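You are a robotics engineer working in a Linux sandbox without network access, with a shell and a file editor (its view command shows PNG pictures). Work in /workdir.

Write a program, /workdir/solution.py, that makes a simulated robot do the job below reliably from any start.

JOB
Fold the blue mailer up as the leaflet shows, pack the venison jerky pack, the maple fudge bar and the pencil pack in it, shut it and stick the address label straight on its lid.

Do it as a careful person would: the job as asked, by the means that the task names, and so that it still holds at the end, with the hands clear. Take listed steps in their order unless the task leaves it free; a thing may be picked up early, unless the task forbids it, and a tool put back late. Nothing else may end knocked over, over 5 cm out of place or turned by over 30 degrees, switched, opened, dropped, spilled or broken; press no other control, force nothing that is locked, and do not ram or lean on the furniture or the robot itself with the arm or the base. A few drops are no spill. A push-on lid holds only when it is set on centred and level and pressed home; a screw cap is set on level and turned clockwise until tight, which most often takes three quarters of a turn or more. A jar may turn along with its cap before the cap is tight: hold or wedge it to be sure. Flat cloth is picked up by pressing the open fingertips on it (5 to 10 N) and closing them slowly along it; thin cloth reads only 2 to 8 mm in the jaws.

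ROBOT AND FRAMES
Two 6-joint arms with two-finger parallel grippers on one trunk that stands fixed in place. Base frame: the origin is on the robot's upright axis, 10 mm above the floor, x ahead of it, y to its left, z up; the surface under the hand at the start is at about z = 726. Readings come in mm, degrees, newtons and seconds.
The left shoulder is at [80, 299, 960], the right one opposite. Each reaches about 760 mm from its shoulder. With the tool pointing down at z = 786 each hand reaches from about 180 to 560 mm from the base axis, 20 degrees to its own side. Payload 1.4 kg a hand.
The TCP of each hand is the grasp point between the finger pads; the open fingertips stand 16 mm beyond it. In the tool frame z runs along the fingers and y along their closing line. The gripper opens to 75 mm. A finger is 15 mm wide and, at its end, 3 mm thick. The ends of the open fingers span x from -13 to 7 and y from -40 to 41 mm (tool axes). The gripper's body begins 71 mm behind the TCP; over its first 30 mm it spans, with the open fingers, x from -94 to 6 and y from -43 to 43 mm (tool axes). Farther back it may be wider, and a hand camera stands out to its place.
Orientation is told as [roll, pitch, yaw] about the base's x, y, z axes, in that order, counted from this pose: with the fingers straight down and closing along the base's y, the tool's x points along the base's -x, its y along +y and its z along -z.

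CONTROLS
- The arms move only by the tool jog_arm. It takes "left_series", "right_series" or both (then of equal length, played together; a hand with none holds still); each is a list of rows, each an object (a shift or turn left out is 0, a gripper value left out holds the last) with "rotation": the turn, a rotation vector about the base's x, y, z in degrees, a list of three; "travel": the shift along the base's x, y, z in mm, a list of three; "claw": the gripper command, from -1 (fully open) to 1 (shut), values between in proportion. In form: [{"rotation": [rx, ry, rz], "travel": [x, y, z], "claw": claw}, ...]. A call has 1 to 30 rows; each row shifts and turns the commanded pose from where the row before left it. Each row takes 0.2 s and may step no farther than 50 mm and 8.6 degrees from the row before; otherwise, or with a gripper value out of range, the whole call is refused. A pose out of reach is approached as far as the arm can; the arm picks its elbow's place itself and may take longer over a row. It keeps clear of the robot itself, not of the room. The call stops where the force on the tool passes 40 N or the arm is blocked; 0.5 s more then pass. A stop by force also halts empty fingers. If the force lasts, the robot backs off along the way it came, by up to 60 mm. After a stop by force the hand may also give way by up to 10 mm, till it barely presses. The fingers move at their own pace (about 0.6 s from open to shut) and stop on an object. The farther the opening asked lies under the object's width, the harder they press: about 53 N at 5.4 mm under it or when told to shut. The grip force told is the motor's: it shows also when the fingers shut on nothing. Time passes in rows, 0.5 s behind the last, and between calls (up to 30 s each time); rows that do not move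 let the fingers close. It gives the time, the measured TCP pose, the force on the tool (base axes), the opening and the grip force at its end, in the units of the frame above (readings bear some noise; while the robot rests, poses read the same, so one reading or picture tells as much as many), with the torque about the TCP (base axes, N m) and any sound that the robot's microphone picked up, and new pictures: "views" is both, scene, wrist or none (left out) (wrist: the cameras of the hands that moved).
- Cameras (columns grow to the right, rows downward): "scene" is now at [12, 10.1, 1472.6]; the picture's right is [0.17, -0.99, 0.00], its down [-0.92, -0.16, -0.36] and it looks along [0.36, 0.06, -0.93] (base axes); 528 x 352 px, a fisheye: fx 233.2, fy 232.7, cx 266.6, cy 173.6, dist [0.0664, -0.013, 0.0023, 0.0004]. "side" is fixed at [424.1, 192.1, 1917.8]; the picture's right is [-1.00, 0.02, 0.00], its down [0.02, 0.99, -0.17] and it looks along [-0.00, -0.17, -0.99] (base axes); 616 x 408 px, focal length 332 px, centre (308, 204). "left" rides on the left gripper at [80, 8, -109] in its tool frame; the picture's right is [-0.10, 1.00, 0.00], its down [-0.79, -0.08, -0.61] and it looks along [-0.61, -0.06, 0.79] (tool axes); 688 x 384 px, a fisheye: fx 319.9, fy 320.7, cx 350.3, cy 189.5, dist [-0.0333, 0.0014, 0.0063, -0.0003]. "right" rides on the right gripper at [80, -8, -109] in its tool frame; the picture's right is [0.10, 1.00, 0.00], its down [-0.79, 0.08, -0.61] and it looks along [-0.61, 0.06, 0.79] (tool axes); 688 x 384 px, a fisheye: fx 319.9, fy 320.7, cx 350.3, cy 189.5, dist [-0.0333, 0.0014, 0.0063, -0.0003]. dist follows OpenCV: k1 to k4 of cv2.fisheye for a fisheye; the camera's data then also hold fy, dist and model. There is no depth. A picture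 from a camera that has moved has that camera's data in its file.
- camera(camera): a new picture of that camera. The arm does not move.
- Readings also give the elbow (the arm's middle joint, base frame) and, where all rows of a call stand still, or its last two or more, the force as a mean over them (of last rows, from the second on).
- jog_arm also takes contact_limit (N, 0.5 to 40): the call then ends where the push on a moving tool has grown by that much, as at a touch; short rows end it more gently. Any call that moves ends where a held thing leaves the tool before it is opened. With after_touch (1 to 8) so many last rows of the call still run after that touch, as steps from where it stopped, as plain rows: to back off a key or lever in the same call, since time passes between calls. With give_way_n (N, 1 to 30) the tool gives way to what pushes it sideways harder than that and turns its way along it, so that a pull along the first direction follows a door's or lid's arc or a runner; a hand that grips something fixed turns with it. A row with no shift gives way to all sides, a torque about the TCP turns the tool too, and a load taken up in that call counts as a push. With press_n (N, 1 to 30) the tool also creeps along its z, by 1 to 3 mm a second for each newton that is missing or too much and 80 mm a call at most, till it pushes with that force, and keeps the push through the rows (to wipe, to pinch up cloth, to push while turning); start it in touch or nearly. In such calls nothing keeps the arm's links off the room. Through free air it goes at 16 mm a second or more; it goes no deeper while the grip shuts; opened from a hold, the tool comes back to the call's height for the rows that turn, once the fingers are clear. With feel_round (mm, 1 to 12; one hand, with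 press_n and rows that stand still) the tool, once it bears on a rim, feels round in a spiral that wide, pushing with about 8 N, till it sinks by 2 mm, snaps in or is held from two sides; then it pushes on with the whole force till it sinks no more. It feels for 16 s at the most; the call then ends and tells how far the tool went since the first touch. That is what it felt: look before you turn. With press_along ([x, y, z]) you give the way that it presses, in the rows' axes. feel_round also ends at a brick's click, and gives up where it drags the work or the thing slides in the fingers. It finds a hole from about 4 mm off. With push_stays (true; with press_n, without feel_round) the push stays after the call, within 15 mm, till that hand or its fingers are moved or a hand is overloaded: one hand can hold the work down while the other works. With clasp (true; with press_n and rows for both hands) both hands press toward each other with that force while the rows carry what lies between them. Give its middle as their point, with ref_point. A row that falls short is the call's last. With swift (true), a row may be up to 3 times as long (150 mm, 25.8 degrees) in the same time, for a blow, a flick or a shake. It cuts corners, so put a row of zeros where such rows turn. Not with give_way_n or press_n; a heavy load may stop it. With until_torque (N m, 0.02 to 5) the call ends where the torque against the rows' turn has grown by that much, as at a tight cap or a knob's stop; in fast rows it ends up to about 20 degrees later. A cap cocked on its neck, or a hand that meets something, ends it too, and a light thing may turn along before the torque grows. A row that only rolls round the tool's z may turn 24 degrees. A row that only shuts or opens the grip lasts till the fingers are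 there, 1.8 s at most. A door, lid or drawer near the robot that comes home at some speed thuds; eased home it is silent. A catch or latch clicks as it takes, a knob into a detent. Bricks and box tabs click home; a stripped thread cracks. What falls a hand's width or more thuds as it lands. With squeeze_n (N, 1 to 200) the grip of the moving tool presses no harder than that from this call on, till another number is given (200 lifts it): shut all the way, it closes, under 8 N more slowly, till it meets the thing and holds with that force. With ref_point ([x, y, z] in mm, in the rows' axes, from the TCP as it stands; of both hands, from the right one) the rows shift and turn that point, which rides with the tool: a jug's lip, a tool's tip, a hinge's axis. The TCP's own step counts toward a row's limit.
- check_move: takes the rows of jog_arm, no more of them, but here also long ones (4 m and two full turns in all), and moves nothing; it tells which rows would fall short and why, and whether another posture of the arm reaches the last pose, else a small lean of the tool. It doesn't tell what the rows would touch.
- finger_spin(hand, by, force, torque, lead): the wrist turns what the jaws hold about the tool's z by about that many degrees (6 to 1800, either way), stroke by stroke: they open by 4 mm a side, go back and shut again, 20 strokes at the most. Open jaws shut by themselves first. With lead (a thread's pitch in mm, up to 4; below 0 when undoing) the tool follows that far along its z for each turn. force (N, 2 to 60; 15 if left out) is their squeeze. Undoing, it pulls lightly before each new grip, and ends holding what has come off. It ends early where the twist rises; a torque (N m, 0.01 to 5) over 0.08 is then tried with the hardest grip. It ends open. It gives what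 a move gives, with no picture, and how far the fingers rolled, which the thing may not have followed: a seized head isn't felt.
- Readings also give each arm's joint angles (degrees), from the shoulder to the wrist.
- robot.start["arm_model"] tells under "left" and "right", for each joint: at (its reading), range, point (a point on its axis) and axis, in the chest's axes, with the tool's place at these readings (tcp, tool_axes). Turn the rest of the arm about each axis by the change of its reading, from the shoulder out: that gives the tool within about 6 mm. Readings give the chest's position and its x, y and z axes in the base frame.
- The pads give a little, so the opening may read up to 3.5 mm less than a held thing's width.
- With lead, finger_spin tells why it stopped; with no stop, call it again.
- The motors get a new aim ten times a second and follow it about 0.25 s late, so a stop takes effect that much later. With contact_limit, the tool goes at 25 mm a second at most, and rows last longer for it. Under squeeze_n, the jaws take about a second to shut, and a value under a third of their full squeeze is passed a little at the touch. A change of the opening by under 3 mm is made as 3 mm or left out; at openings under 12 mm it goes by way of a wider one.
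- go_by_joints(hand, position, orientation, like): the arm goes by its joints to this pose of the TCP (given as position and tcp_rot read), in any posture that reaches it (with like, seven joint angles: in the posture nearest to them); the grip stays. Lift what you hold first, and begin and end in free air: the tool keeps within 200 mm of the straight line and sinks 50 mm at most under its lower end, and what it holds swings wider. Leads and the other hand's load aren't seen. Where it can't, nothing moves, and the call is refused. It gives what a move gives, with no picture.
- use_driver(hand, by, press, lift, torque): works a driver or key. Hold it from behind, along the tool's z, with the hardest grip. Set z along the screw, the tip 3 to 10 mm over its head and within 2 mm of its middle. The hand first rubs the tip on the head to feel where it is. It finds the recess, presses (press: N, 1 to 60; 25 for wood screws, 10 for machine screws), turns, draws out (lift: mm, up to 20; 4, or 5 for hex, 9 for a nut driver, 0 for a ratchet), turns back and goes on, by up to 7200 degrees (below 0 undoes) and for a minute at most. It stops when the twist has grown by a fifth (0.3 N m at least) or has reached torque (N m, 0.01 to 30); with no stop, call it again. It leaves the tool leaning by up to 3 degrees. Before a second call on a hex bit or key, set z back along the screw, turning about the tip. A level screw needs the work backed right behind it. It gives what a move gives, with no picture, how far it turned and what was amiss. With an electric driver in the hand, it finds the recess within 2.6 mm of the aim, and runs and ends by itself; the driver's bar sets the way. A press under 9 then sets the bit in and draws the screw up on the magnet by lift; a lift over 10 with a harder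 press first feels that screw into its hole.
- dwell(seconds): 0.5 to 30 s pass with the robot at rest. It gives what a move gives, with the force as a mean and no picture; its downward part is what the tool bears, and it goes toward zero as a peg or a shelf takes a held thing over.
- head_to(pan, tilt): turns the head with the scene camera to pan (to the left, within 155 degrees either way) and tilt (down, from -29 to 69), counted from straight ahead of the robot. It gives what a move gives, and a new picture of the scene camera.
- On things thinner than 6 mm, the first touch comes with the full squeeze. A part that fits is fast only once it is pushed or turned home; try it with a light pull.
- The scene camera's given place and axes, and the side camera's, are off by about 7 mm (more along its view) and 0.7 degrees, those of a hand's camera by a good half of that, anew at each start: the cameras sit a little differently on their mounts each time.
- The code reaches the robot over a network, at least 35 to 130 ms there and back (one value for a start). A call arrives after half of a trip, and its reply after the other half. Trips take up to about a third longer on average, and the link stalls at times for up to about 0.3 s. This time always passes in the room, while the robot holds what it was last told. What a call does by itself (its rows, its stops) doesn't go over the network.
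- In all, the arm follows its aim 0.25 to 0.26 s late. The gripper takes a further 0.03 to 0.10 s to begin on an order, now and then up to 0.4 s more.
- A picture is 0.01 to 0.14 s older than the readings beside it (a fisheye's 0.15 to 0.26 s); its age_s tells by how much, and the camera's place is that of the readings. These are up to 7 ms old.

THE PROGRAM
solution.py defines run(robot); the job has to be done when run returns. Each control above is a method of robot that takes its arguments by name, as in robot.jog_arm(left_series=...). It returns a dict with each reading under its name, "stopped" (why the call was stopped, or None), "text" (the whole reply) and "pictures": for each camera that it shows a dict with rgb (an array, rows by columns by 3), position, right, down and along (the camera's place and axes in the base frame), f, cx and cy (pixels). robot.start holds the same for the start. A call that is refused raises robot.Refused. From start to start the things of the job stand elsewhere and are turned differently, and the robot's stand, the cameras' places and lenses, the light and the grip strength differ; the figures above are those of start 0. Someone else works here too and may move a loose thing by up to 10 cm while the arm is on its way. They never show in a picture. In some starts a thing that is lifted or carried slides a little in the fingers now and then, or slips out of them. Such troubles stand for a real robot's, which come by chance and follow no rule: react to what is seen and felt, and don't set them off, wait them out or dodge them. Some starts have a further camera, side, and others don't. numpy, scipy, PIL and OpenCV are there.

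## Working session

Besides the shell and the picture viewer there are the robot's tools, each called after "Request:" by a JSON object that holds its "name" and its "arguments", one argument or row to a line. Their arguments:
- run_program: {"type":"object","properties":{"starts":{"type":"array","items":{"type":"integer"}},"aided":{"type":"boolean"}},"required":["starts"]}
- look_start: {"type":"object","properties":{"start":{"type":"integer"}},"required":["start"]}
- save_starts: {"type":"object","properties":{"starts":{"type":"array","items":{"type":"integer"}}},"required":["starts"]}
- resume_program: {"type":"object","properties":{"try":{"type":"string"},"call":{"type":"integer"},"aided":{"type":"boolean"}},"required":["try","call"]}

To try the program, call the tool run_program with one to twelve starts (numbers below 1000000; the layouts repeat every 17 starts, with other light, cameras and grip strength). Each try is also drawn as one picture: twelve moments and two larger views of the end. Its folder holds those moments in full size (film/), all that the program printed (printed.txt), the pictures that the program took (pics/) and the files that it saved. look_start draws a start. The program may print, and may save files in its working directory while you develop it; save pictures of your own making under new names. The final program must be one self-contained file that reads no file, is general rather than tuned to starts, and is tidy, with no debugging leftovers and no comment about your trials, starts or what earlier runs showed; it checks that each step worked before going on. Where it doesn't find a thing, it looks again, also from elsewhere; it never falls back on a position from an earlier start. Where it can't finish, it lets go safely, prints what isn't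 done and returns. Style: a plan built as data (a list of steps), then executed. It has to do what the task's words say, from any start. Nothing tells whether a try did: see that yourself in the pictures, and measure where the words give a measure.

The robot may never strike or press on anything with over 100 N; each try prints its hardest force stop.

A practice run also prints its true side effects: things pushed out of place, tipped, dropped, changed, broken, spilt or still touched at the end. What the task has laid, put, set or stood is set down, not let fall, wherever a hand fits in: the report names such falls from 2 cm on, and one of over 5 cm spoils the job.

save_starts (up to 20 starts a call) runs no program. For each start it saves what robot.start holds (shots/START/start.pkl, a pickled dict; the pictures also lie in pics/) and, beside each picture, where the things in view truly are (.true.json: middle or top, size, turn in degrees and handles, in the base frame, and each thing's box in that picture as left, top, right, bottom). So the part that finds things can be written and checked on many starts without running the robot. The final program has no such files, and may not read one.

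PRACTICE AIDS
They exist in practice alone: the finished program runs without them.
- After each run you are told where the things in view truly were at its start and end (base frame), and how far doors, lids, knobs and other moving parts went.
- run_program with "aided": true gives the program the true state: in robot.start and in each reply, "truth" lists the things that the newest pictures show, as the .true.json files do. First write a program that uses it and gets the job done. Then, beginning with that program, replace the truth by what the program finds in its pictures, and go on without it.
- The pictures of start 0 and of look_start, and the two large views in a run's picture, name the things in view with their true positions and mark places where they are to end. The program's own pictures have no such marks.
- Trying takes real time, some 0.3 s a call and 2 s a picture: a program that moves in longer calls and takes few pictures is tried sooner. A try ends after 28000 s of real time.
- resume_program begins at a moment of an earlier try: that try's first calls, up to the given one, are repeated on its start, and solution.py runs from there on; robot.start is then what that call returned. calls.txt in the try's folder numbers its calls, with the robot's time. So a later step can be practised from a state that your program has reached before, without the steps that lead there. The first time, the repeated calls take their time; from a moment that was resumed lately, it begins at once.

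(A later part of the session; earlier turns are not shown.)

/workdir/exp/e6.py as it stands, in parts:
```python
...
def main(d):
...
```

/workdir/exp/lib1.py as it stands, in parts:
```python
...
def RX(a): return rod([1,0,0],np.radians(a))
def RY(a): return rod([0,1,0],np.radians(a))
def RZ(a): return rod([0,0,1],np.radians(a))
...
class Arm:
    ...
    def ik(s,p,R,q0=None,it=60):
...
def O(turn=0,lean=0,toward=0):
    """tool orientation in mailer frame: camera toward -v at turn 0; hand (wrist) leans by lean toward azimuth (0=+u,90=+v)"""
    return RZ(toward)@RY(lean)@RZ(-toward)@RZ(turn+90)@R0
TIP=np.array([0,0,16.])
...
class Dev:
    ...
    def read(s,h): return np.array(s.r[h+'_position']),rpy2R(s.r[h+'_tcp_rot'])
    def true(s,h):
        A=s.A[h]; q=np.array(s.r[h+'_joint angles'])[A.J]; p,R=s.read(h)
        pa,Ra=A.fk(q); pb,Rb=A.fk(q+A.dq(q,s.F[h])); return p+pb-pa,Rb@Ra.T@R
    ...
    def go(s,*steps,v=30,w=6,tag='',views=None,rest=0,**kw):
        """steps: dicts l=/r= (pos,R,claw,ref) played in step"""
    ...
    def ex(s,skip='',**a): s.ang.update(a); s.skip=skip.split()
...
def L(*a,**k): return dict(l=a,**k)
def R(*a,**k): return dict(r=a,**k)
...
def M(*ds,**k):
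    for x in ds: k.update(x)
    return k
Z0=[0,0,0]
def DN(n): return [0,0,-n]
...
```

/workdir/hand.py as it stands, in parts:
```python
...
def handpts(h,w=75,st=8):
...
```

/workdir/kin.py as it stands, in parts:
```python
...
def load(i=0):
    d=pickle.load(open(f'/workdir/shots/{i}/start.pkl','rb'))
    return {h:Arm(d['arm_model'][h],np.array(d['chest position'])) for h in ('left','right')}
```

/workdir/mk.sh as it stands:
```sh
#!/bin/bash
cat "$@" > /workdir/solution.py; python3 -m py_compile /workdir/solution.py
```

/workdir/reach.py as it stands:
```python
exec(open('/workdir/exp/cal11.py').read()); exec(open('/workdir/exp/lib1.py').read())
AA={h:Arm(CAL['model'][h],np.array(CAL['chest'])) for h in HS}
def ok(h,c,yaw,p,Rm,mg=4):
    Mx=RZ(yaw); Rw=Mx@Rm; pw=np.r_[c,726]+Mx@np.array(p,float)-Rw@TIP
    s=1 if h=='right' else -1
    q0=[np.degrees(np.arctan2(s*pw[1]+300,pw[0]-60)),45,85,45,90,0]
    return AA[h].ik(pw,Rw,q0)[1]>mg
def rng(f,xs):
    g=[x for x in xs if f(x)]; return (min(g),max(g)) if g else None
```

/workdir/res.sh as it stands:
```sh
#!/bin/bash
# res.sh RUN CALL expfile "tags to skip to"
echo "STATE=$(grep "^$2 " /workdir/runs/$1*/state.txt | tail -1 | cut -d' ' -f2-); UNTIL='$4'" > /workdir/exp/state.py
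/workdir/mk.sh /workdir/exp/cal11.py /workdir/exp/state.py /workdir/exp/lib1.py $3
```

View /workdir/v/a.png

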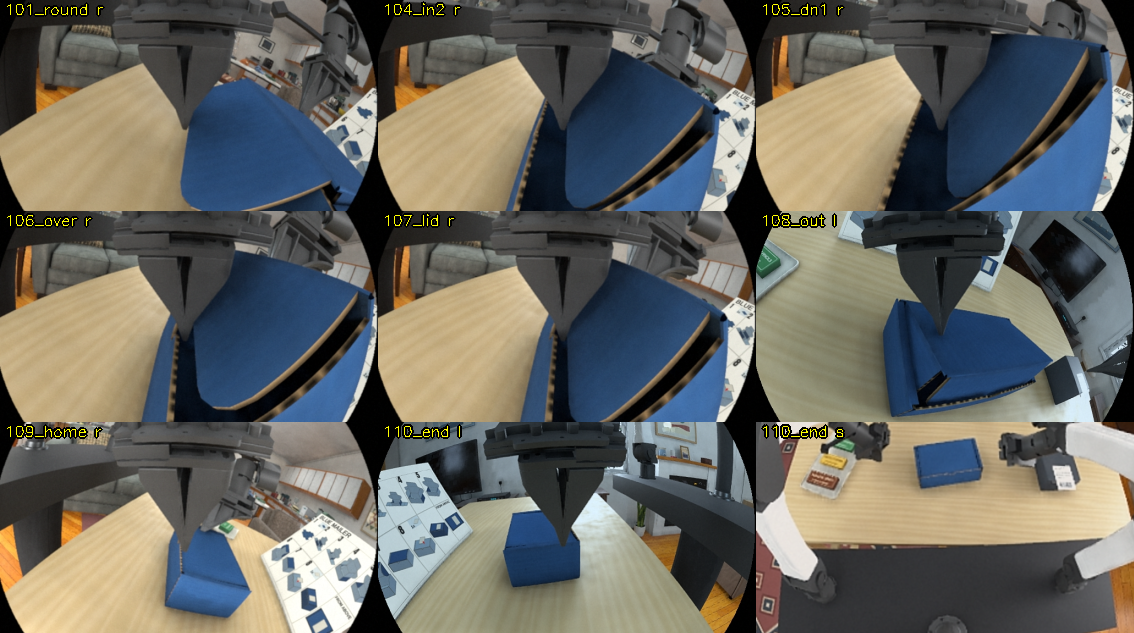

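```bash
cd /workdir
python3 - <<'EOF'
import json,pickle,glob
for t in json.load(open('shots/11/pics/000_scene.true.json')):
    if 'label' in t['name'] or 'pack' in t['name'] or 'inside' in t['name']: print(t)
d=pickle.load(open(glob.glob('runs/052*/s110*')[0],'rb'))
for t in d['truth']:
    if 'label' in t['name'] or 'lid' in t['name'] : print(t)
EOF
python3 -c "
import cv2; im=cv2.imread('/workdir/runs/052_start11/film.png'); print(im.shape); h=im.shape[0]; cv2.imwrite('/workdir/v/a.png',im[int(h*.55):])"
```

```text
(1000, 1280, 3)Traceback (most recent call last):
  File "<stdin>", line 3, in <module>
TypeError: string indices must be integers, not 'str'
```

View /workdir/v/a.png

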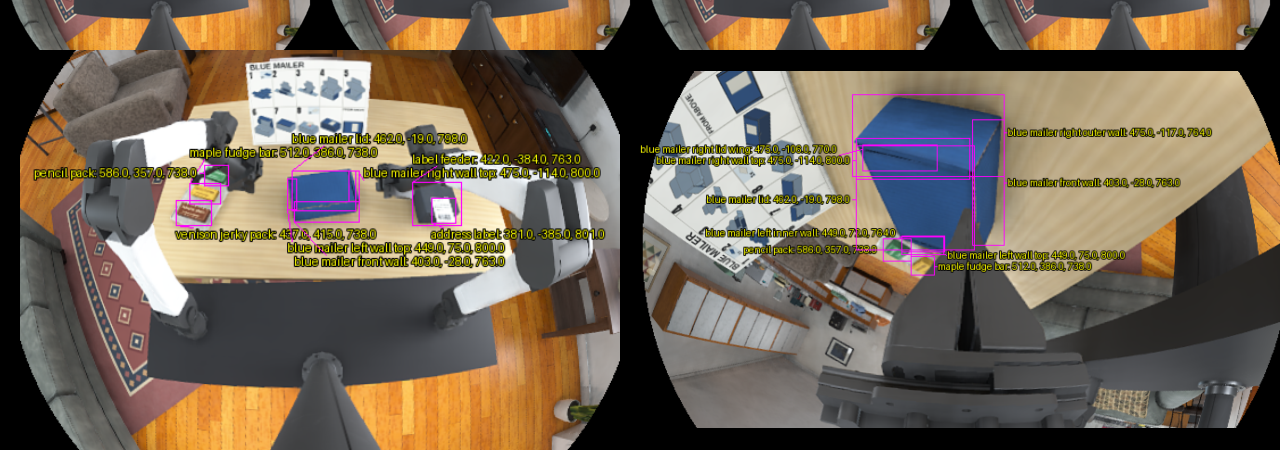

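```bash
cd /workdir; python3 - <<'EOF'
import json,pickle,glob
J=json.load(open('shots/11/pics/000_scene.true.json')); print(J.keys())
for t in J['things']:
    if 'label' in t['name'] or 'pack' in t['name'] or 'inside' in t['name']: print(t)
d=pickle.load(open(glob.glob('runs/052*/s110*')[0],'rb'))
for t in d['truth']:
    if 'label' in t['name'] or t['name'].endswith('lid') : print(t)
for s in range(17):
    T={}
    for f in glob.glob(f'shots/{s}/pics/*.true.json'):
        for t in json.load(open(f))['things']: T[t['name']]=t
    print(s,*[(n[:5],[int(x) for x in T[n]['centre']],int(T[n]['yaw'])) for n in ('blue mailer','address label','venison jerky pack','maple fudge bar','pencil pack') if n in T])
EOF
```

```text
dict_keys(['time_s', 'things'])
{'name': 'venison jerky pack', 'centre': [437.0, 415.0, 738.0], 'size': [118.0, 46.0, 16.0], 'yaw': -109.0, 'tilt': 0, 'foot_top_z': [730.0, 746.0], 'box': [137, 132, 168, 154]}
{'name': 'blue mailer inside', 'top': [356.0, -4.0, 729.0], 'size': [152.0, 91.0], 'yaw': -89.0}
{'name': 'pencil pack', 'centre': [586.0, 357.0, 738.0], 'size': [95.0, 46.0, 16.0], 'yaw': -113.0, 'tilt': 0, 'foot_top_z': [730.0, 746.0], 'box': [160, 101, 185, 119]}
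{'name': 'address label', 'centre': [381.0, -385.0, 801.0], 'size': [62.0, 85.0, 0.0], 'yaw': -88.0, 'tilt': 0, 'foot_top_z': [800.0, 801.0], 'box': [362, 130, 381, 152]}
{'name': 'address label', 'centre': [381.0, -385.0, 801.0], 'size': [62.0, 85.0, 0.0], 'yaw': -88.0, 'tilt': 0, 'foot_top_z': [800.0, 801.0]}
{'name': 'blue mailer lid', 'centre': [462.0, -19.0, 798.0], 'moves': 'turns', 'axis': [0.14, -0.99, 0.0], 'pivot': [519.0, -11.0, 800.0], 'now': 91.4, 'shut_open': [90.0, 0.0]}
{'name': 'label feeder', 'centre': [422.0, -384.0, 763.0], 'size': [120.0, 118.0, 75.0], 'yaw': -88.0, 'tilt': 0, 'foot_top_z': [726.0, 801.0]}
0 ('blue ', [344, 66, 727], -126) ('addre', [300, -380, 801], -94) ('venis', [338, 408, 737], -72) ('maple', [415, 430, 737], -74) ('penci', [492, 452, 737], -76)
1 ('blue ', [377, -14, 732], -138) ('addre', [345, -442, 806], -89) ('venis', [362, 382, 743], -142) ('maple', [410, 317, 743], -144) ('penci', [457, 253, 743], -146)
2 ('blue ', [453, -109, 731], -42) ('addre', [404, -452, 805], -102) ('venis', [606, 253, 742], 99) ('maple', [527, 243, 742], 97) ('penci', [448, 234, 742], 95)
3 ('blue ', [375, 26, 737], -102) ('addre', [373, -387, 810], -59) ('venis', [339, 407, 747], -55) ('maple', [406, 450, 747], -57) ('penci', [473, 494, 747], -59)
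4 ('blue ', [418, 33, 743], -85) ('addre', [393, -334, 816], -126) ('venis', [652, 446, 753], 113) ('maple', [577, 417, 753], 111) ('penci', [502, 389, 753], 109)
5 ('blue ', [339, -25, 742], -73) ('addre', [428, -342, 815], -65) ('venis', [483, 369, 752], -4) ('maple', [492, 448, 752], -6) ('penci', [500, 528, 752], -8)
6 ('blue ', [240, -170, 736], -107) ('addre', [293, -535, 809], -71) ('venis', [407, 231, 746], -39) ('maple', [460, 291, 746], -41) ('penci', [513, 351, 746], -43)
7 ('blue ', [384, -113, 727], -109) ('addre', [378, -419, 800], -78) ('venis', [284, 289, 737], -82) ('maple', [363, 296, 737], -84) ('penci', [443, 304, 737], -86)
8 ('blue ', [438, -55, 743], -113) ('addre', [449, -411, 817], -120) ('venis', [423, 403, 754], 164) ('maple', [398, 327, 754], 162) ('penci', [373, 250, 754], 160)
9 ('blue ', [424, -51, 746], -81) ('addre', [437, -420, 820], -116) ('venis', [502, 323, 757], -91) ('maple', [582, 319, 757], -93) ('penci', [662, 315, 757], -95)
10 ('blue ', [439, -34, 728], -80) ('addre', [376, -412, 802], -98) ('venis', [525, 415, 739], 120) ('maple', [454, 378, 739], 118) ('penci', [383, 341, 739], 116)
11 ('blue ', [352, -4, 727], -89) ('addre', [381, -385, 801], -88) ('venis', [437, 415, 738], -109) ('maple', [512, 386, 738], -111) ('penci', [586, 357, 738], -113)
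12 ('blue ', [262, -180, 727], -84) ('addre', [295, -488, 801], -96) ('venis', [415, 198, 738], -14) ('maple', [437, 275, 738], -16) ('penci', [460, 352, 738], -18)
13 ('blue ', [439, -124, 736], -108) ('addre', [438, -474, 810], -105) ('venis', [594, 281, 747], 102) ('maple', [515, 267, 747], 100) ('penci', [436, 253, 747], 98)
14 ('blue ', [354, -22, 735], -56) ('addre', [332, -450, 808], -92) ('venis', [442, 288, 745], 19) ('maple', [419, 365, 745], 17) ('penci', [396, 442, 745], 15)
15 ('blue ', [423, -10, 743], -82) ('addre', [422, -466, 816], -98) ('venis', [531, 293, 753], -62) ('maple', [603, 328, 753], -64) ('penci', [675, 363, 753], -66)
16 ('blue ', [315, -69, 738], -73) ('addre', [352, -402, 812], -104) ('venis', [536, 314, 749], 75) ('maple', [460, 337, 749], 73) ('penci', [383, 360, 749], 71)
```

```bash
cd /workdir; cat > exp/e7.py <<'EOF'
def main(d):
    d.c=np.array([381,-385,726.]); d.M=RZ(-88); d.ex(' '.join(['base','fw','bw','l','tf']+[a+b for a in 'lr' for b in ('fe','be','lw','ow','wt','iw')]))
    l=45; Q=RX(l)@O(90); n=RX(l)@[0,-1,0]
    def T(v,z,w,**k): return R(np.array([0,v,z])+n*w/2,Q,w,TIP,**k)
    d.go(R([-100,-40,170],RX(20)@O(90),40),T(-45,130,40),T(-45,81,40),tag='pre',views='both')
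    d.go(T(-21,79,40),T(-21,77,20),R(n=2),v=6,tag='in',views='wrist')
    d.go(T(-21,76,12,n=2),T(-21,75.5,0,n=2),R(n=4),tag='grip',views='wrist')
    d.go(T(-21,90,0),v=3,tag='l15',views='wrist')
    d.go(T(-15,110,0),v=3,tag='l35',views='wrist')
    d.go(T(-5,135,0),v=4,tag='l60',views='wrist')
    d.go(T(-5,175,0),v=6,tag='l100',views='both')
EOF
./res.sh 052 110 exp/e7.py; python3 dry.py 11
```

```text
111    margin right -1 [ -19.9  -13.3  176.1  -25.6   74.7 -105.8]
111 pre r body -57 [-80, 36, -240]
112    margin right -2 [ -19.2    5.1  177.2  -45.4   75.2 -105.3]
112 in r body -52 [-80, 36, -240]
113 grip r body -25 [-80, 36, -240]
114 l15 r body -19 [-80, 36, -240]
115 l35 r body -18 [-80, 36, -240]
116 l60 r body -12 [-80, 36, -240]
117 l100 r body -3 [-80, 36, -240]
```

```bash
cd /workdir; cat > lay.py <<'EOF'
import json,glob
LAY=[]
for s in range(17):
    T={}
    for f in glob.glob(f'/workdir/shots/{s}/pics/*.true.json'):
        for t in json.load(open(f))['things']: T[t['name']]=t
    LAY.append(T)
EOF
python3 - <<'EOF'
from reach import *
from lay import LAY
import hand
def marg(h,pw,Rw):
    s=1 if h=='right' else -1; w=pw+Rw@[-44,0,-205]
    q0=[np.degrees(np.arctan2(s*w[1]+300,w[0]-60)),25,115,25,90,0]
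    q,m=AA[h].ik(pw,Rw,q0); return m,q
for s,T in enumerate(LAY):
    t=T['address label']; Mx=RZ(t['yaw']); out=[]
    for turn in (90,-90):
      for l in (25,35,45,60):
        g=[]
        for tilt in range(-70,71,10):
            Rw=Mx@RX(l)@RY(tilt)@O(turn); pw=t['centre']+Mx@[0,-28,-5]-Rw@TIP
            X=pw+hand.handpts('right',30)@Rw.T
            body=((X[:,0]<185)&(X[:,2]<915)&(X[:,2]>820)&(X[:,1]>-430)).any()
            if marg('right',pw,Rw)[0]>5 and not body and X[:,2].min()>t['centre'][2]-65: g.append(tilt)
        out.append('%d/%d:%s'%(turn,l,''.join('#' if x in g else '.' for x in range(-70,71,10))))
    print('%2d'%s,' '.join(out))
EOF
```

```text
 0 90/25:.###........... 90/35:.#............. 90/45:............... 90/60:............... -90/25:..........####. -90/35:............... -90/45:............... -90/60:...............
 1 90/25:.######........ 90/35:.######........ 90/45:.#............. 90/60:............... -90/25:#############.. -90/35:##..#########.. -90/45:.......#...##.. -90/60:...........##..
 2 90/25:.#########..... 90/35:.#########..... 90/45:.#########..... 90/60:.####.......... -90/25:..############. -90/35:..############. -90/45:..############. -90/60:.##.....######.
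 3 90/25:............... 90/35:............... 90/45:............... 90/60:............... -90/25:..##########... -90/35:....########... -90/45:.....#######... -90/60:.........##....
 4 90/25:..############# 90/35:..##########... 90/45:..########..... 90/60:...####........ -90/25:.........##.##. -90/35:.........#..... -90/45:............... -90/60:...............
 5 90/25:.#####......... 90/35:.#####......... 90/45:.###.#......... 90/60:............... -90/25:############... -90/35:############... -90/45:#.##########... -90/60:.......#####...
 6 90/25:............... 90/35:............... 90/45:............... 90/60:............... -90/25:......#####.... -90/35:......#####.... -90/45:.....#####..... -90/60:.....#####.....
 7 90/25:.#####......... 90/35:.#####......... 90/45:.#............. 90/60:............... -90/25:#############.. -90/35:#############.. -90/45:......#######.. -90/60:......##..##...
 8 90/25:..############. 90/35:.#############. 90/45:.#############. 90/60:..########...#. -90/25:......########. -90/35:......########. -90/45:......########. -90/60:.....##....###.
 9 90/25:.############.. 90/35:.############.. 90/45:.############.. 90/60:.#######....... -90/25:.....#########. -90/35:.....#########. -90/45:.....#########. -90/60:....##....####.
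10 90/25:.#########..... 90/35:.########...... 90/45:.######........ 90/60:.###........... -90/25:..############. -90/35:..############. -90/45:..##.....#####. -90/60:.........#..##.
11 90/25:.########...... 90/35:.########...... 90/45:.###........... 90/60:.##............ -90/25:.#############. -90/35:.#############. -90/45:.......#######. -90/60:........#...##.
12 90/25:.###........... 90/35:............... 90/45:............... 90/60:............... -90/25:.....########.. -90/35:..........###.. -90/45:..........###.. -90/60:..........###..
13 90/25:.#########..... 90/35:.#########..... 90/45:.#########..... 90/60:.######........ -90/25:..############. -90/35:..############. -90/45:..############. -90/60:.####...######.
14 90/25:.######........ 90/35:.####.......... 90/45:.#............. 90/60:............... -90/25:#############.. -90/35:##....#######.. -90/45:...........##.. -90/60:...........##..
15 90/25:.########...... 90/35:.########...... 90/45:.########...... 90/60:.#####......... -90/25:.############.. -90/35:.############.. -90/45:.############.. -90/60:###....######..
16 90/25:.#########..... 90/35:.#########..... 90/45:.#####......... 90/60:.##............ -90/25:...###########. -90/35:...###########. -90/45:...#......#..#. -90/60:...............
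```

```bash
cd /workdir; python3 - <<'EOF'
s=open('exp/e7.py').read()
s=s.replace("l=45; Q=RX(l)@O(90)","l=30; Q=RX(l)@RY(35)@O(-90)").replace("R([-100,-40,170],RX(20)@O(90),40)","R([-100,-10,170],O(0),40),R([0,-10,170],O(-90))")
s=s.replace("Q,w,TIP,","Q,w,[-8,0,16],")
open('exp/e7.py','w').write(s)
EOF
./res.sh 052 110 exp/e7.py; python3 dry.py 11
```

```text
113 in r feeder 0 [-37, 10, -14]
114 grip r feeder -2 [-37, -7, -14]
115 l15 r feeder 0 [-37, -7, -14]
```

Request:
{"name": "resume_program", "arguments": {
  "try": "052_start11",
  "call": 110,
  "aided": true
}}

```text
start 11: the program ran to its end; ended at 391 s after 8 calls; force stops 0; side effects: camp label is still touched; picture: runs/053_start11/film.png
truly, at the start (base frame, mm): blue mailer middle [352.0, -4.0, 727.0], turned -89.0 degrees; venison jerky pack middle [437.0, 415.0, 738.0], turned -109.0 degrees; blue mailer inside top [356.0, -4.0, 729.0], turned -89.0 degrees; maple fudge bar middle [512.0, 386.0, 738.0], turned -111.0 degrees; pencil pack middle [586.0, 357.0, 738.0], turned -113.0 degrees; address label middle [381.0, -385.0, 801.0], turned -88.0 degrees; blue mailer front wall middle [256.0, -6.0, 727.0], turned to 0.0 degrees (shut 90.0, open 0.0); blue mailer right front ear middle [260.0, -127.0, 727.0], turned to -0.0 degrees (shut 90.0, open 0.0); blue mailer left front ear middle [255.0, 116.0, 727.0], turned to -0.0 degrees (shut 90.0, open 0.0); blue mailer right outer wall middle [354.0, -139.0, 727.0], turned to -0.0 degrees (shut 90.0, open 0.0); blue mailer left outer wall middle [349.0, 131.0, 727.0], turned to -0.0 degrees (shut 90.0, open 0.0); blue mailer right wall top middle [355.0, -179.0, 727.0], turned to 0.0 degrees (shut 90.0,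 open 0.0); blue mailer back wall middle [447.0, -2.0, 727.0], turned to -0.0 degrees (shut 90.0, open 0.0); blue mailer right back ear middle [448.0, -123.0, 727.0], turned to 0.0 degrees (shut 90.0, open 0.0); blue mailer left wall top middle [348.0, 171.0, 727.0], turned to 0.0 degrees (shut 90.0, open 0.0); blue mailer right inner wall middle [356.0, -218.0, 727.0], turned to 0.0 degrees (shut 90.0, open 0.0)
truly, at the end (base frame, mm): venison jerky pack middle [437.0, 415.0, 738.0], turned -109.0 degrees; maple fudge bar middle [512.0, 386.0, 738.0], turned -111.0 degrees; pencil pack middle [586.0, 357.0, 738.0], turned -113.0 degrees; address label middle [395.0, -390.0, 868.0], turned -91.0 degrees; blue mailer left wall top middle [449.0, 75.0, 800.0], turned to 91.1 degrees (shut 90.0, open 0.0); blue mailer left outer wall middle [448.0, 78.0, 764.0], turned to 89.6 degrees (shut 90.0, open 0.0); blue mailer left lid wing middle [451.0, 68.0, 771.0], turned to 88.6 degrees (shut 90.0, open 0.0); blue mailer left inner wall middle [449.0, 72.0, 764.0], turned to 88.9 degrees (shut 90.0, open 0.0); label feeder middle [422.0, -384.0, 763.0], turned -88.0 degrees; blue mailer lid middle [462.0, -19.0, 798.0], turned to 91.4 degrees (shut 90.0, open 0.0); blue mailer tuck flap middle [406.0, -27.0, 762.0], turned to 88.2 degrees (shut 90.0, open 0.0); blue mailer front wall middle [403.0, -28.0, 763.0], turned to 89.3 degrees (shut 90.0, open 0.0); blue mailer back wall middle [520.0, -11.0, 764.0], turned to 90.9 degrees (shut 90.0, open 0.0); treat tray middle [512.0, 386.0, 730.0], turned -111.0 degrees; blue mailer right wall top middle [475.0, -114.0, 800.0], turned to 94.6 degrees (shut 90.0, open 0.0); blue mailer right lid wing middle [475.0, -106.0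, 770.0], turned to 89.2 degrees (shut 90.0, open 0.0)
truly, parts that move: blue mailer front wall turns from 90 (shut) to 0 (open) degrees: 0 at the start, 0 to 91.1 on the way, 89.3 at the end; blue mailer right front ear turns from 90 (shut) to 0 (open) degrees: -0 at the start, -0 to 89.5 on the way, 89.5 at the end; blue mailer left front ear turns from 90 (shut) to 0 (open) degrees: -0 at the start, -0 to -0 on the way, -0 at the end; blue mailer right outer wall turns from 90 (shut) to 0 (open) degrees: -0 at the start, -0 to 89.7 on the way, 89.7 at the end; blue mailer left outer wall turns from 90 (shut) to 0 (open) degrees: -0 at the start, -0 to 90.3 on the way, 89.6 at the end; blue mailer right wall top turns from 90 (shut) to 0 (open) degrees: 0 at the start, 0 to 94.7 on the way, 94.6 at the end; blue mailer back wall turns from 90 (shut) to 0 (open) degrees: -0 at the start, -0 to 91.1 on the way, 90.9 at the end; blue mailer right back ear turns from 90 (shut) to 0 (open) degrees: 0 at the start, 0 to 0 on the way, 0 at the end
```

```bash
cd /workdir; cat runs/053*/log.txt; python3 show.py 053 3 0.6 pre:r in:r grip:r l15:r l35:r l60:r l100:rs
```

```text
112 t379 pre r at [ -1.  -63.6  72.3] err [-1.  -1.3  1.3] F [-0.2 -0.2  1. ] g 39.9
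     bw=91 rfe=90
113 t381 in r at [  0.3 -31.2  72.1] err [ 0.3 -1.6  0.1] F [-2.6 -1.9  0.5] g 20.1
114 t384 grip r at [ -7.9 -21.6  91.1] err [-7.9 -0.6 15.6] F [ 3.6 -5.8 11.1] g 0.3
     addres[393.0, -381.0, 813.0] y-92.0 t0
115 t385 l15 r at [ -5.1 -21.3  94.3] err [-5.1 -0.3  4.3] F [ 3.6  2.  -0.4] g 0.3
     addres[393.0, -383.0, 814.0] y-91.0 t2
116 t387 l35 r at [ -1.1 -14.6 109.7] err [-1.1  0.4 -0.3] F [ 0.3  0.1 -2.4] g 0.3
     addres[399.0, -389.0, 822.0] y-91.0 t27
117 t389 l60 r at [ -0.9  -5.8 134.9] err [-0.9 -0.8 -0.1] F [ 0.3 -0.6 -2.2] g 0.3
     addres[401.0, -390.0, 834.0] y-91.0 t49
118 t391 l100 r at [ -0.8  -4.8 174.3] err [-0.8  0.2 -0.7] F [ 0.5  0.2 -1.7] g 0.3
     addres[395.0, -390.0, 868.0] y-91.0 t62
```

View /workdir/v/a.png

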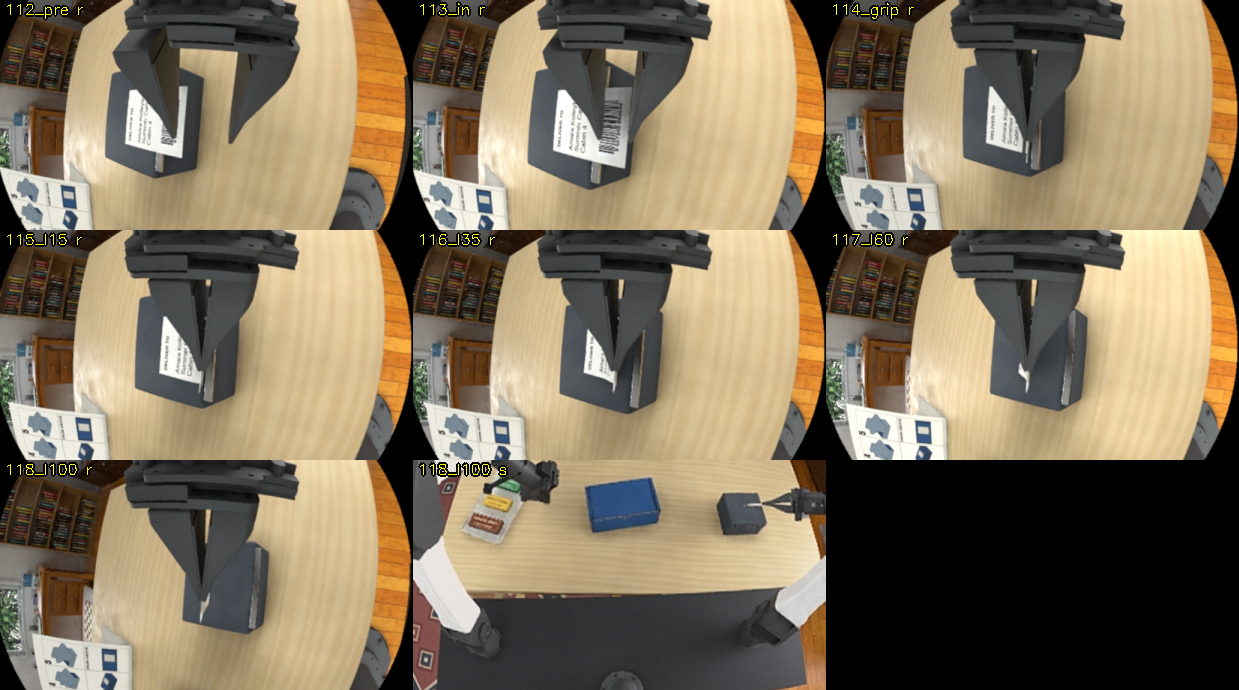

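```bash
cd /workdir; cat >> exp/e7.py <<'EOF'
    d.c=np.array([462,-19,726.]); d.M=RZ(-82); U=15
    d.ex('',fw=90,bw=90,lfe=90,rfe=90,lbe=90,rbe=90,low=90,row=90,lwt=90,rwt=90,liw=90,riw=90,llw=90,rlw=90,l=91,tf=90)
    def T(v,z,l,w=0,**k): return R([U,v,z],RX(l)@RY(35)@O(-90),w,[-8,0,16],**k)
    d.go(T(-37,170,45),M(T(-37,110,70),L([-90,10,130],RY(-30)@O(-90),0)),tag='above',views='both')
    d.go(T(-37,90,70),v=4,tag='z90',views='both')
    d.go(T(-37,80,70),v=3,tag='z80',views='both')
    d.go(L([U,25,100]),L([U,25,78],v=5),L(None,None,None,None,DN(8)),L(n=5),tag='press',views='both')
    d.go(T(-39,85,70,10,n=3),R(n=2),tag='open',views='both')
    d.go(T(-75,85,70,10),v=4,tag='back',views='both')
    d.go(M(T(-85,120,60,10),L(None,None,None,None,Z0)),L([-60,10,130]),tag='off',views='both')
EOF
./res.sh 053 118 exp/e7.py "l100 above"; python3 dry.py 11
```

```text
120    margin right 2 [ 22.7  48.6 145.2 -86.3  68.9  95.3]
120 z90 r row 4 [-67, -16, -44]; r rwt 3 [-67, -16, -44]; r fw 5 [-67, -16, -44]; r l 7 [-62, -15, -39]; r rfe 7 [-67, -16, -44]; r riw 6 [-62, -15, -39]
121    margin right 1 [ 22.7  49.3 145.  -86.8  68.9  95.3]
121 z80 r fw 0 [-56, -15, -39]; r l 0 [-57, -13, -34]; r tf 0 [-51, -13, -34]; r rfe 1 [-67, -16, -44]; r rlw 5 [-57, -13, -34]; r row 0 [-67, -16, -44]; r rwt 0 [-62, -15, -39]; r riw 0 [-62, -15, -39]
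122 press r fw 0 [-45, -13, -34]; r l 0 [-47, -10, -24]; r tf 0 [-51, -13, -34]; r rfe 1 [-67, -16, -44]; r rlw 5 [-57, -13, -34]; r row 0 [-67, -16, -44]; r rwt 3 [-62, -15, -39]; r riw 0 [-62, -15, -39]
123    margin right 0 [ 22.7  51.  144.6 -88.1  69.   95.4]
123 open r fw 0 [-35, -15, -24]; r l 0 [-37, -12, -14]; r tf 0 [-36, -14, -19]; r rfe 2 [-67, -21, -44]; r rlw 8 [-57, -18, -34]; r row 0 [-67, -21, -44]; r rwt 4 [-62, -20, -39]; r riw 2 [-62, -20, -39]
124    margin right -1 [ 23.   50.1 146.  -88.7  69.2  95.4]
124 back r fw 0 [-47, -15, -24]; r l 1 [-42, -14, -19]; r tf 1 [-47, -15, -24]; r rfe 5 [-62, -20, -39]; r row 5 [-67, -21, -44]; r rwt 7 [-62, -20, -39]; r riw 7 [-62, -20, -39]
```

```bash
cd /workdir; python3 - <<'EOF'
s=open('exp/e7.py').read()
s=s.replace("T(-37,110,70)","T(-28,125,60)").replace("T(-37,90,70)","T(-30,106,60)").replace("T(-37,80,70)","T(-33,94,60)").replace("T(-39,85,70,","T(-33,97,60,").replace("T(-75,85,70","T(-70,105,60").replace("[U,25,100]","[U,32,100]").replace("[U,25,78]","[U,32,78]")
open('exp/e7.py','w').write(s)
EOF
./res.sh 053 118 exp/e7.py "l100 above"; python3 dry.py 11
```

```text
123 open r rwt 8 [-67, -21, -44]
```

Request:
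{"name": "resume_program", "arguments": {
  "try": "053_start11",
  "call": 118,
  "aided": true
}}

```text
start 11: the program ran to its end; ended at 408 s after 7 calls; force stops 0; side effects: none; picture: runs/054_start11/film.png
truly, at the start (base frame, mm): blue mailer middle [352.0, -4.0, 727.0], turned -89.0 degrees; venison jerky pack middle [437.0, 415.0, 738.0], turned -109.0 degrees; blue mailer inside top [356.0, -4.0, 729.0], turned -89.0 degrees; maple fudge bar middle [512.0, 386.0, 738.0], turned -111.0 degrees; pencil pack middle [586.0, 357.0, 738.0], turned -113.0 degrees; address label middle [381.0, -385.0, 801.0], turned -88.0 degrees; blue mailer front wall middle [256.0, -6.0, 727.0], turned to 0.0 degrees (shut 90.0, open 0.0); blue mailer right front ear middle [260.0, -127.0, 727.0], turned to -0.0 degrees (shut 90.0, open 0.0); blue mailer left front ear middle [255.0, 116.0, 727.0], turned to -0.0 degrees (shut 90.0, open 0.0); blue mailer right outer wall middle [354.0, -139.0, 727.0], turned to -0.0 degrees (shut 90.0, open 0.0); blue mailer left outer wall middle [349.0, 131.0, 727.0], turned to -0.0 degrees (shut 90.0, open 0.0); blue mailer right wall top middle [355.0, -179.0, 727.0], turned to 0.0 degrees (shut 90.0, open 0.0); blue mailer back wall middle [447.0, -2.0, 727.0], turned to -0.0 degrees (shut 90.0, open 0.0); blue mailer right back ear middle [448.0, -123.0, 727.0], turned to 0.0 degrees (shut 90.0, open 0.0); blue mailer left wall top middle [348.0, 171.0, 727.0], turned to 0.0 degrees (shut 90.0, open 0.0); blue mailer right inner wall middle [356.0, -218.0, 727.0], turned to 0.0 degrees (shut 90.0, open 0.0)
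truly, at the end (base frame, mm): blue mailer middle [461.0, -19.0, 727.0], turned -82.0 degrees; venison jerky pack middle [437.0, 415.0, 738.0], turned -109.0 degrees; maple fudge bar middle [512.0, 386.0, 738.0], turned -111.0 degrees; pencil pack middle [586.0, 357.0, 738.0], turned -113.0 degrees; address label middle [464.0, -42.0, 799.0], turned -86.0 degrees; blue mailer left wall top middle [448.0, 75.0, 800.0], turned to 91.1 degrees (shut 90.0, open 0.0); blue mailer lid middle [462.0, -19.0, 798.0], turned to 91.4 degrees (shut 90.0, open 0.0); blue mailer left lid wing middle [451.0, 68.0, 771.0], turned to 88.6 degrees (shut 90.0, open 0.0); blue mailer front wall middle [403.0, -28.0, 763.0], turned to 89.3 degrees (shut 90.0, open 0.0); blue mailer tuck flap middle [406.0, -27.0, 762.0], turned to 88.3 degrees (shut 90.0, open 0.0); blue mailer left inner wall middle [449.0, 71.0, 764.0], turned to 88.9 degrees (shut 90.0, open 0.0); blue mailer left outer wall middle [448.0, 78.0, 764.0], turned to 89.6 degrees (shut 90.0, open 0.0); blue mailer back wall middle [519.0, -11.0, 764.0], turned to 90.9 degrees (shut 90.0, open 0.0); blue mailer right wall top middle [475.0, -114.0, 800.0], turned to 94.6 degrees (shut 90.0, open 0.0); blue mailer right inner wall middle [474.0, -110.0, 764.0], turned to 84.8 degrees (shut 90.0, open 0.0); blue mailer right outer wall middle [475.0, -117.0, 764.0], turned to 89.7 degrees (shut 90.0, open 0.0)
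truly, parts that move: blue mailer front wall turns from 90 (shut) to 0 (open) degrees: 0 at the start, 0 to 89.3 on the way, 89.3 at the end; blue mailer right front ear turns from 90 (shut) to 0 (open) degrees: -0 at the start, -0 to -0 on the way, -0 at the end; blue mailer left front ear turns from 90 (shut) to 0 (open) degrees: -0 at the start, -0 to 89.5 on the way, 89.5 at the end; blue mailer right outer wall turns from 90 (shut) to 0 (open) degrees: -0 at the start, -0 to 89.7 on the way, 89.7 at the end; blue mailer left outer wall turns from 90 (shut) to 0 (open) degrees: -0 at the start, -0 to 89.6 on the way, 89.6 at the end; blue mailer right wall top turns from 90 (shut) to 0 (open) degrees: 0 at the start, 0 to 94.6 on the way, 94.6 at the end; blue mailer back wall turns from 90 (shut) to 0 (open) degrees: -0 at the start, -0 to 90.9 on the way, 90.9 at the end; blue mailer right back ear turns from 90 (shut) to 0 (open) degrees: 0 at the start, 0 to 0 on the way, 0 at the end
```

```bash
cd /workdir; cat runs/054*/log.txt; python3 show.py 054 3 0.6 above:l z90:l z80:lr press:r open:r back:r off:ls
```

```text
119 t395 above l at [-90.3  10.5 130.2] err [-0.3  0.5  0.2] F [-3.  -5.3  0.6] g 0.0
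119 t395 above r at [ 13.8 -29.3 125.6] err [-1.2 -1.3  0.6] F [0.4 0.  2.5] g 0.3
     addres[466.0, -40.0, 830.0] y-86.0 t37 llw=89 row=90
120 t397 z90 r at [ 13.6 -31.2 105.5] err [-1.4 -1.2 -0.5] F [ 1.   1.1 -0.1] g 0.3
     addres[468.0, -40.0, 818.0] y-86.0 t22
121 t398 z80 r at [ 14.4 -34.2  94.5] err [-0.6 -1.2  0.5] F [0.  1.  2.9] g 0.3
     addres[467.0, -41.0, 813.0] y-86.0 t13
122 t402 press l at [16.9 34.9 80.5] err [1.9 2.9 2.5] F [-1.7 -2.4 10.7] g 0.0
     addres[467.0, -41.0, 812.0] y-86.0 t18 blue m[461.0, -19.0, 727.0] y-82.0 t0 lbe=90
123 t403 open r at [ 14.4 -33.2  97.3] err [-0.6 -0.2  0.3] F [-0.3 -0.2 -2.4] g 10.2
     addres[466.0, -41.0, 811.0] y-86.0 t16
124 t406 back r at [ 13.8 -71.5 102.6] err [-1.2 -1.5 -2.4] F [-0.1  1.3 -3. ] g 10.2
     addres[464.0, -42.0, 800.0] y-86.0 t1
125 t408 off l at [-60.3  14.  128.5] err [-0.3  4.  -1.5] F [ 3.1  4.4 -0.3] g 0.0
125 t408 off r at [ 14.7 -86.5 120.9] err [-0.3 -1.5  0.9] F [ 0.8  1.2 -2. ] g 10.2
     addres[464.0, -42.0, 799.0] y-86.0 t2
```

View /workdir/v/a.png

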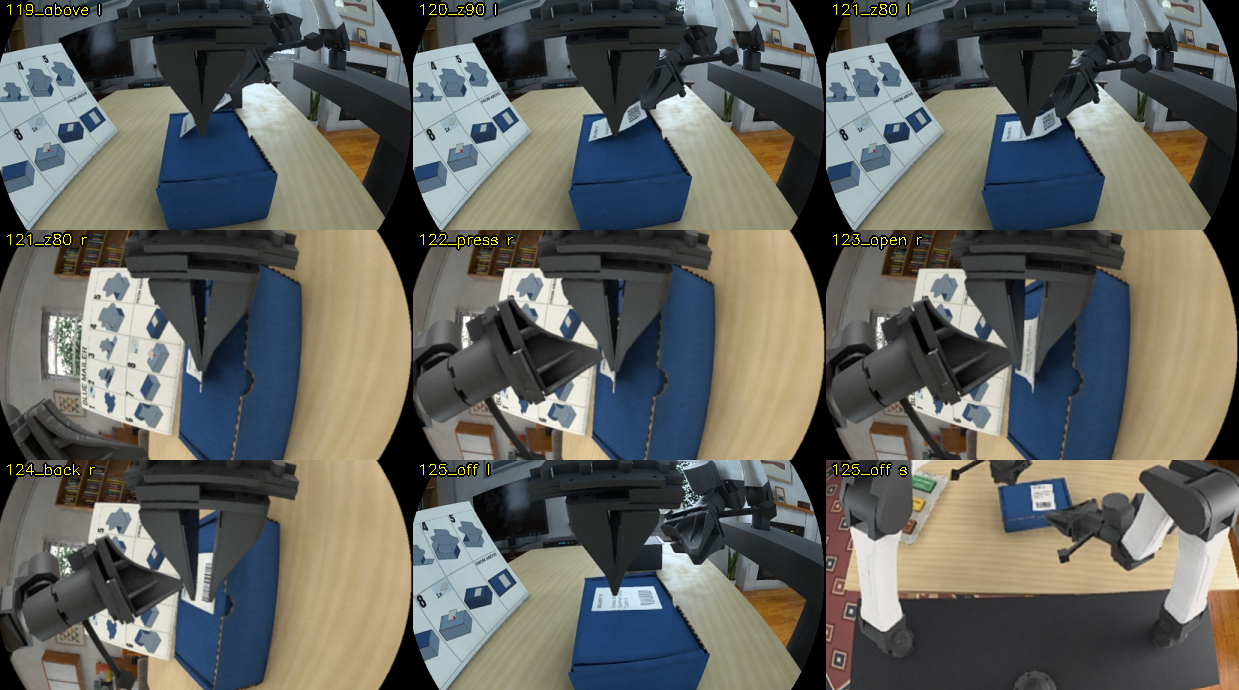

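```bash
cd /workdir
cat vis0.py fit1.py fit3.py; cat exp/cal11.py | cut -c1-600
```

```text
import numpy as np, cv2, json, pickle, glob
from scipy.spatial.transform import Rotation as Rot
def loadpic(f):
    p=json.load(open(f[:-4]+'.json')); p['rgb']=cv2.imread(f)[:,:,::-1].copy(); return p
def camR(p): return np.array([p['right'],p['down'],p['along']],float).T
def projc(p,X):
    r=np.hypot(X[...,0],X[...,1])+1e-9
    if p.get('model')=='fisheye':
        t=np.arctan2(r,X[...,2]); k=p['dist']; t2=t*t
        s=t*(1+t2*(k[0]+t2*(k[1]+t2*(k[2]+t2*k[3]))))/r
    else: s=1/X[...,2]
    return np.stack([p['cx']+p['f']*s*X[...,0],p['cy']+p.get('fy',p['f'])*s*X[...,1]],-1)
def proj(p,P): return projc(p,(P-np.array(p['position']))@camR(p))
def rect(p,c,yaw,ur,vr,z,s=2):
    u,v=np.meshgrid(np.arange(ur[0],ur[1],1/s),np.arange(vr[1],vr[0],-1/s))
    a=np.radians(yaw)
    P=np.stack([c[0]+u*np.cos(a)-v*np.sin(a),c[1]+u*np.sin(a)+v*np.cos(a),u*0+z],-1)
    q=proj(p,P).astype(np.float32)
    return cv2.remap(p['rgb'],q[...,0],q[...,1],cv2.INTER_CUBIC)
from fit0 import *
import fit0
HALF=[(0,-121),(6,-122.5),(10,-127),(10.5,-131.5),(96,-131.5),(96,-129.4),(124,-128.3),(150,-114),(150,-60.4),(172,-60.4),(178,-56),(248.3,-53.5),(248.3,53.5),(178,56),(172,60.4),(150,60.4),(150,114),(124,128.3),(97,129.4),(97,136),(110,141.5),(122,149.5),(138,166),(151,184),(151,218),(89,239),(89,246.5),(82.3,246.5),(82.3,291),(77.5,305),(63,311.7),(0,311.7)]
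D=pickle.load(open('cal.pkl','rb'))
S,N=samples(HALF)
TP={}
for st in (11,16,3): TP[st]=truepose({t['name']:t for o in D if o['st']==st for t in o['d']['truth']})
acc=[[] for _ in S]
for o in D:
    c,yaw=TP[o['st']];M=Rot.from_euler('z',yaw,degrees=True).as_matrix()
    C,R,i,f,sc,fa=fit(o['p'],(o['C']-c)@M,M.T@o['R'],S,N,(5,3,3))
    o.update(C=M@C+c,R=M@R,n=len(i),med=np.median(np.abs(f)))
    for a,b,s,x in zip(i,f,sc,fa): acc[a].append((-b/s,x))
print(np.array([o['med'] for o in D])*10)
pickle.dump(D,open('cal.pkl','wb'))
P=np.array(HALF)
for a,b in zip(P[:-1],P[1:]):
    L=np.linalg.norm(b-a);t=(b-a)/L
    q=np.c_[np.abs(S[:,0]),S[:,1]]-a; s=q@t; m=(np.abs(q@[t[1],-t[0]])<0.01)&(s>0)&(s<L)
    if not m.any(): continue
    r=[]
    for mm in (m&(s<L/2),m&(s>=L/2)):
        v=np.array([x for k in np.nonzero(mm)[0] for x in acc[k]]).reshape(-1,2)
        r+=[np.median(v[v[:,1]==k,0]) if (v[:,1]==k).sum()>5 else np.nan for k in (0,1)]
    print(a,b,np.array(r))
from fit0 import *
import sys; sys.path.insert(0,'exp')
from lib1 import Arm
D=pickle.load(open('cal.pkl','rb'))
np.set_printoptions(precision=2)
for st in (11,16,3):
  S=pickle.load(open(f'shots/{st}/start.pkl','rb'))
  c,yaw=truepose({t['name']:t for o in D if o['st']==st for t in o['d']['truth']})
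  CAL=dict(model=S['arm_model'],chest=S['chest position'])
  AA={h:Arm(S['arm_model'][h],np.array(S['chest position'])) for h in ('left','right')}
  O=[o for o in D if o['st']==st]
  def res(X,pr=True):
        r=[]
        for o in O:
            h=o['h'];A=AA[h];x=X[:12] if h=='left' else X[12:24]; q=np.array(o['d'][h+'_joint angles'])[A.J]
            if 'dq' not in o: o['dq']=A.dq(q)
            pa,Ra=A.fk(q); pb,Rb=A.fk(q+o['dq']+x[:6]); dR=Rb@Ra.T; tcp=np.array(o['d'][h+'_position'])
            Rc=camR(o['p']); tipc=(tcp-o['p']['position'])@Rc
            Rm=dR@Rc@Rot.from_rotvec(x[9:12],degrees=True).as_matrix(); Cm=tcp+pb-pa+dR@(o['p']['position']-tcp+Rc@x[6:9])+X[24:27]
            r.append(np.r_[o['C']+o['R']@tipc-Cm-Rm@tipc,3*Rot.from_matrix(o['R']@Rm.T).as_rotvec(degrees=True)])
        if not pr: return np.array(r)
        return np.r_[np.ravel(r),X[:24]/np.tile([1,1,1,2,2,4,3,3,7,.4,.4,.4],2)*0.6,X[24:27]/0.5]
  o=least_squares(res,np.zeros(27),loss='soft_l1'); r=res(o.x,False)
  print(st,np.median(np.abs(r),0)*1.5,'\n',o.x[:12],'\n',o.x[12:24],o.x[24:],c,yaw)
  CAL.update(left=o.x[:12].tolist(),right=o.x[12:24].tolist(),c=(c-o.x[24:]-[0,0,1.5]).tolist(),yaw=float(yaw))
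  open(f'exp/cal{st}.py','w').write('CAL='+repr(CAL)+'\n')
CAL={'model': {'left': {'at': [-48.77, 23.09, 0.0, 85.19, 71.27, 90.47, -48.44], 'range': [[-148.0, 173.0], [-88.0, 118.0], [0.0, 0.0], [2.0, 175.0], [-88.0, 88.0], [2.0, 178.0], [-118.0, 118.0]], 'point': [[60.0, 300.0, -40.9], [73.2, 315.0, 0.0], [73.2, 315.0, 0.0], [141.4, 392.9, 242.8], [307.2, 582.0, 223.0], [333.6, 612.2, 149.3], [307.5, 582.9, 113.7]], 'axis': [[0.0, 0.0, -1.0], [-0.7521, 0.659, 0.0], [0.0, 0.0, 0.0], [-0.7521, 0.659, 0.0], [-0.7521, 0.659, 0.0], [0.659, 0.7521, 0.0077], [0.0011, -0.0113, 0.9999]], 'slides': [False, False, False, False, False, False, False], 'tcp': [263
```

```bash
cd /workdir; python3 - <<'EOF'
import cv2,numpy as np
ims=[cv2.imread(f'shots/{s}/pics/000_scene.png')[40:260,70:470] for s in range(17)]
for s,im in enumerate(ims): cv2.putText(im,str(s),(4,16),0,0.6,(0,255,255),2)
ims+= [ims[0]*0]*3
cv2.imwrite('v/a.png',np.vstack([np.hstack(ims[i:i+4]) for i in range(0,20,4)]))
EOF
```

```text
(no output)
```

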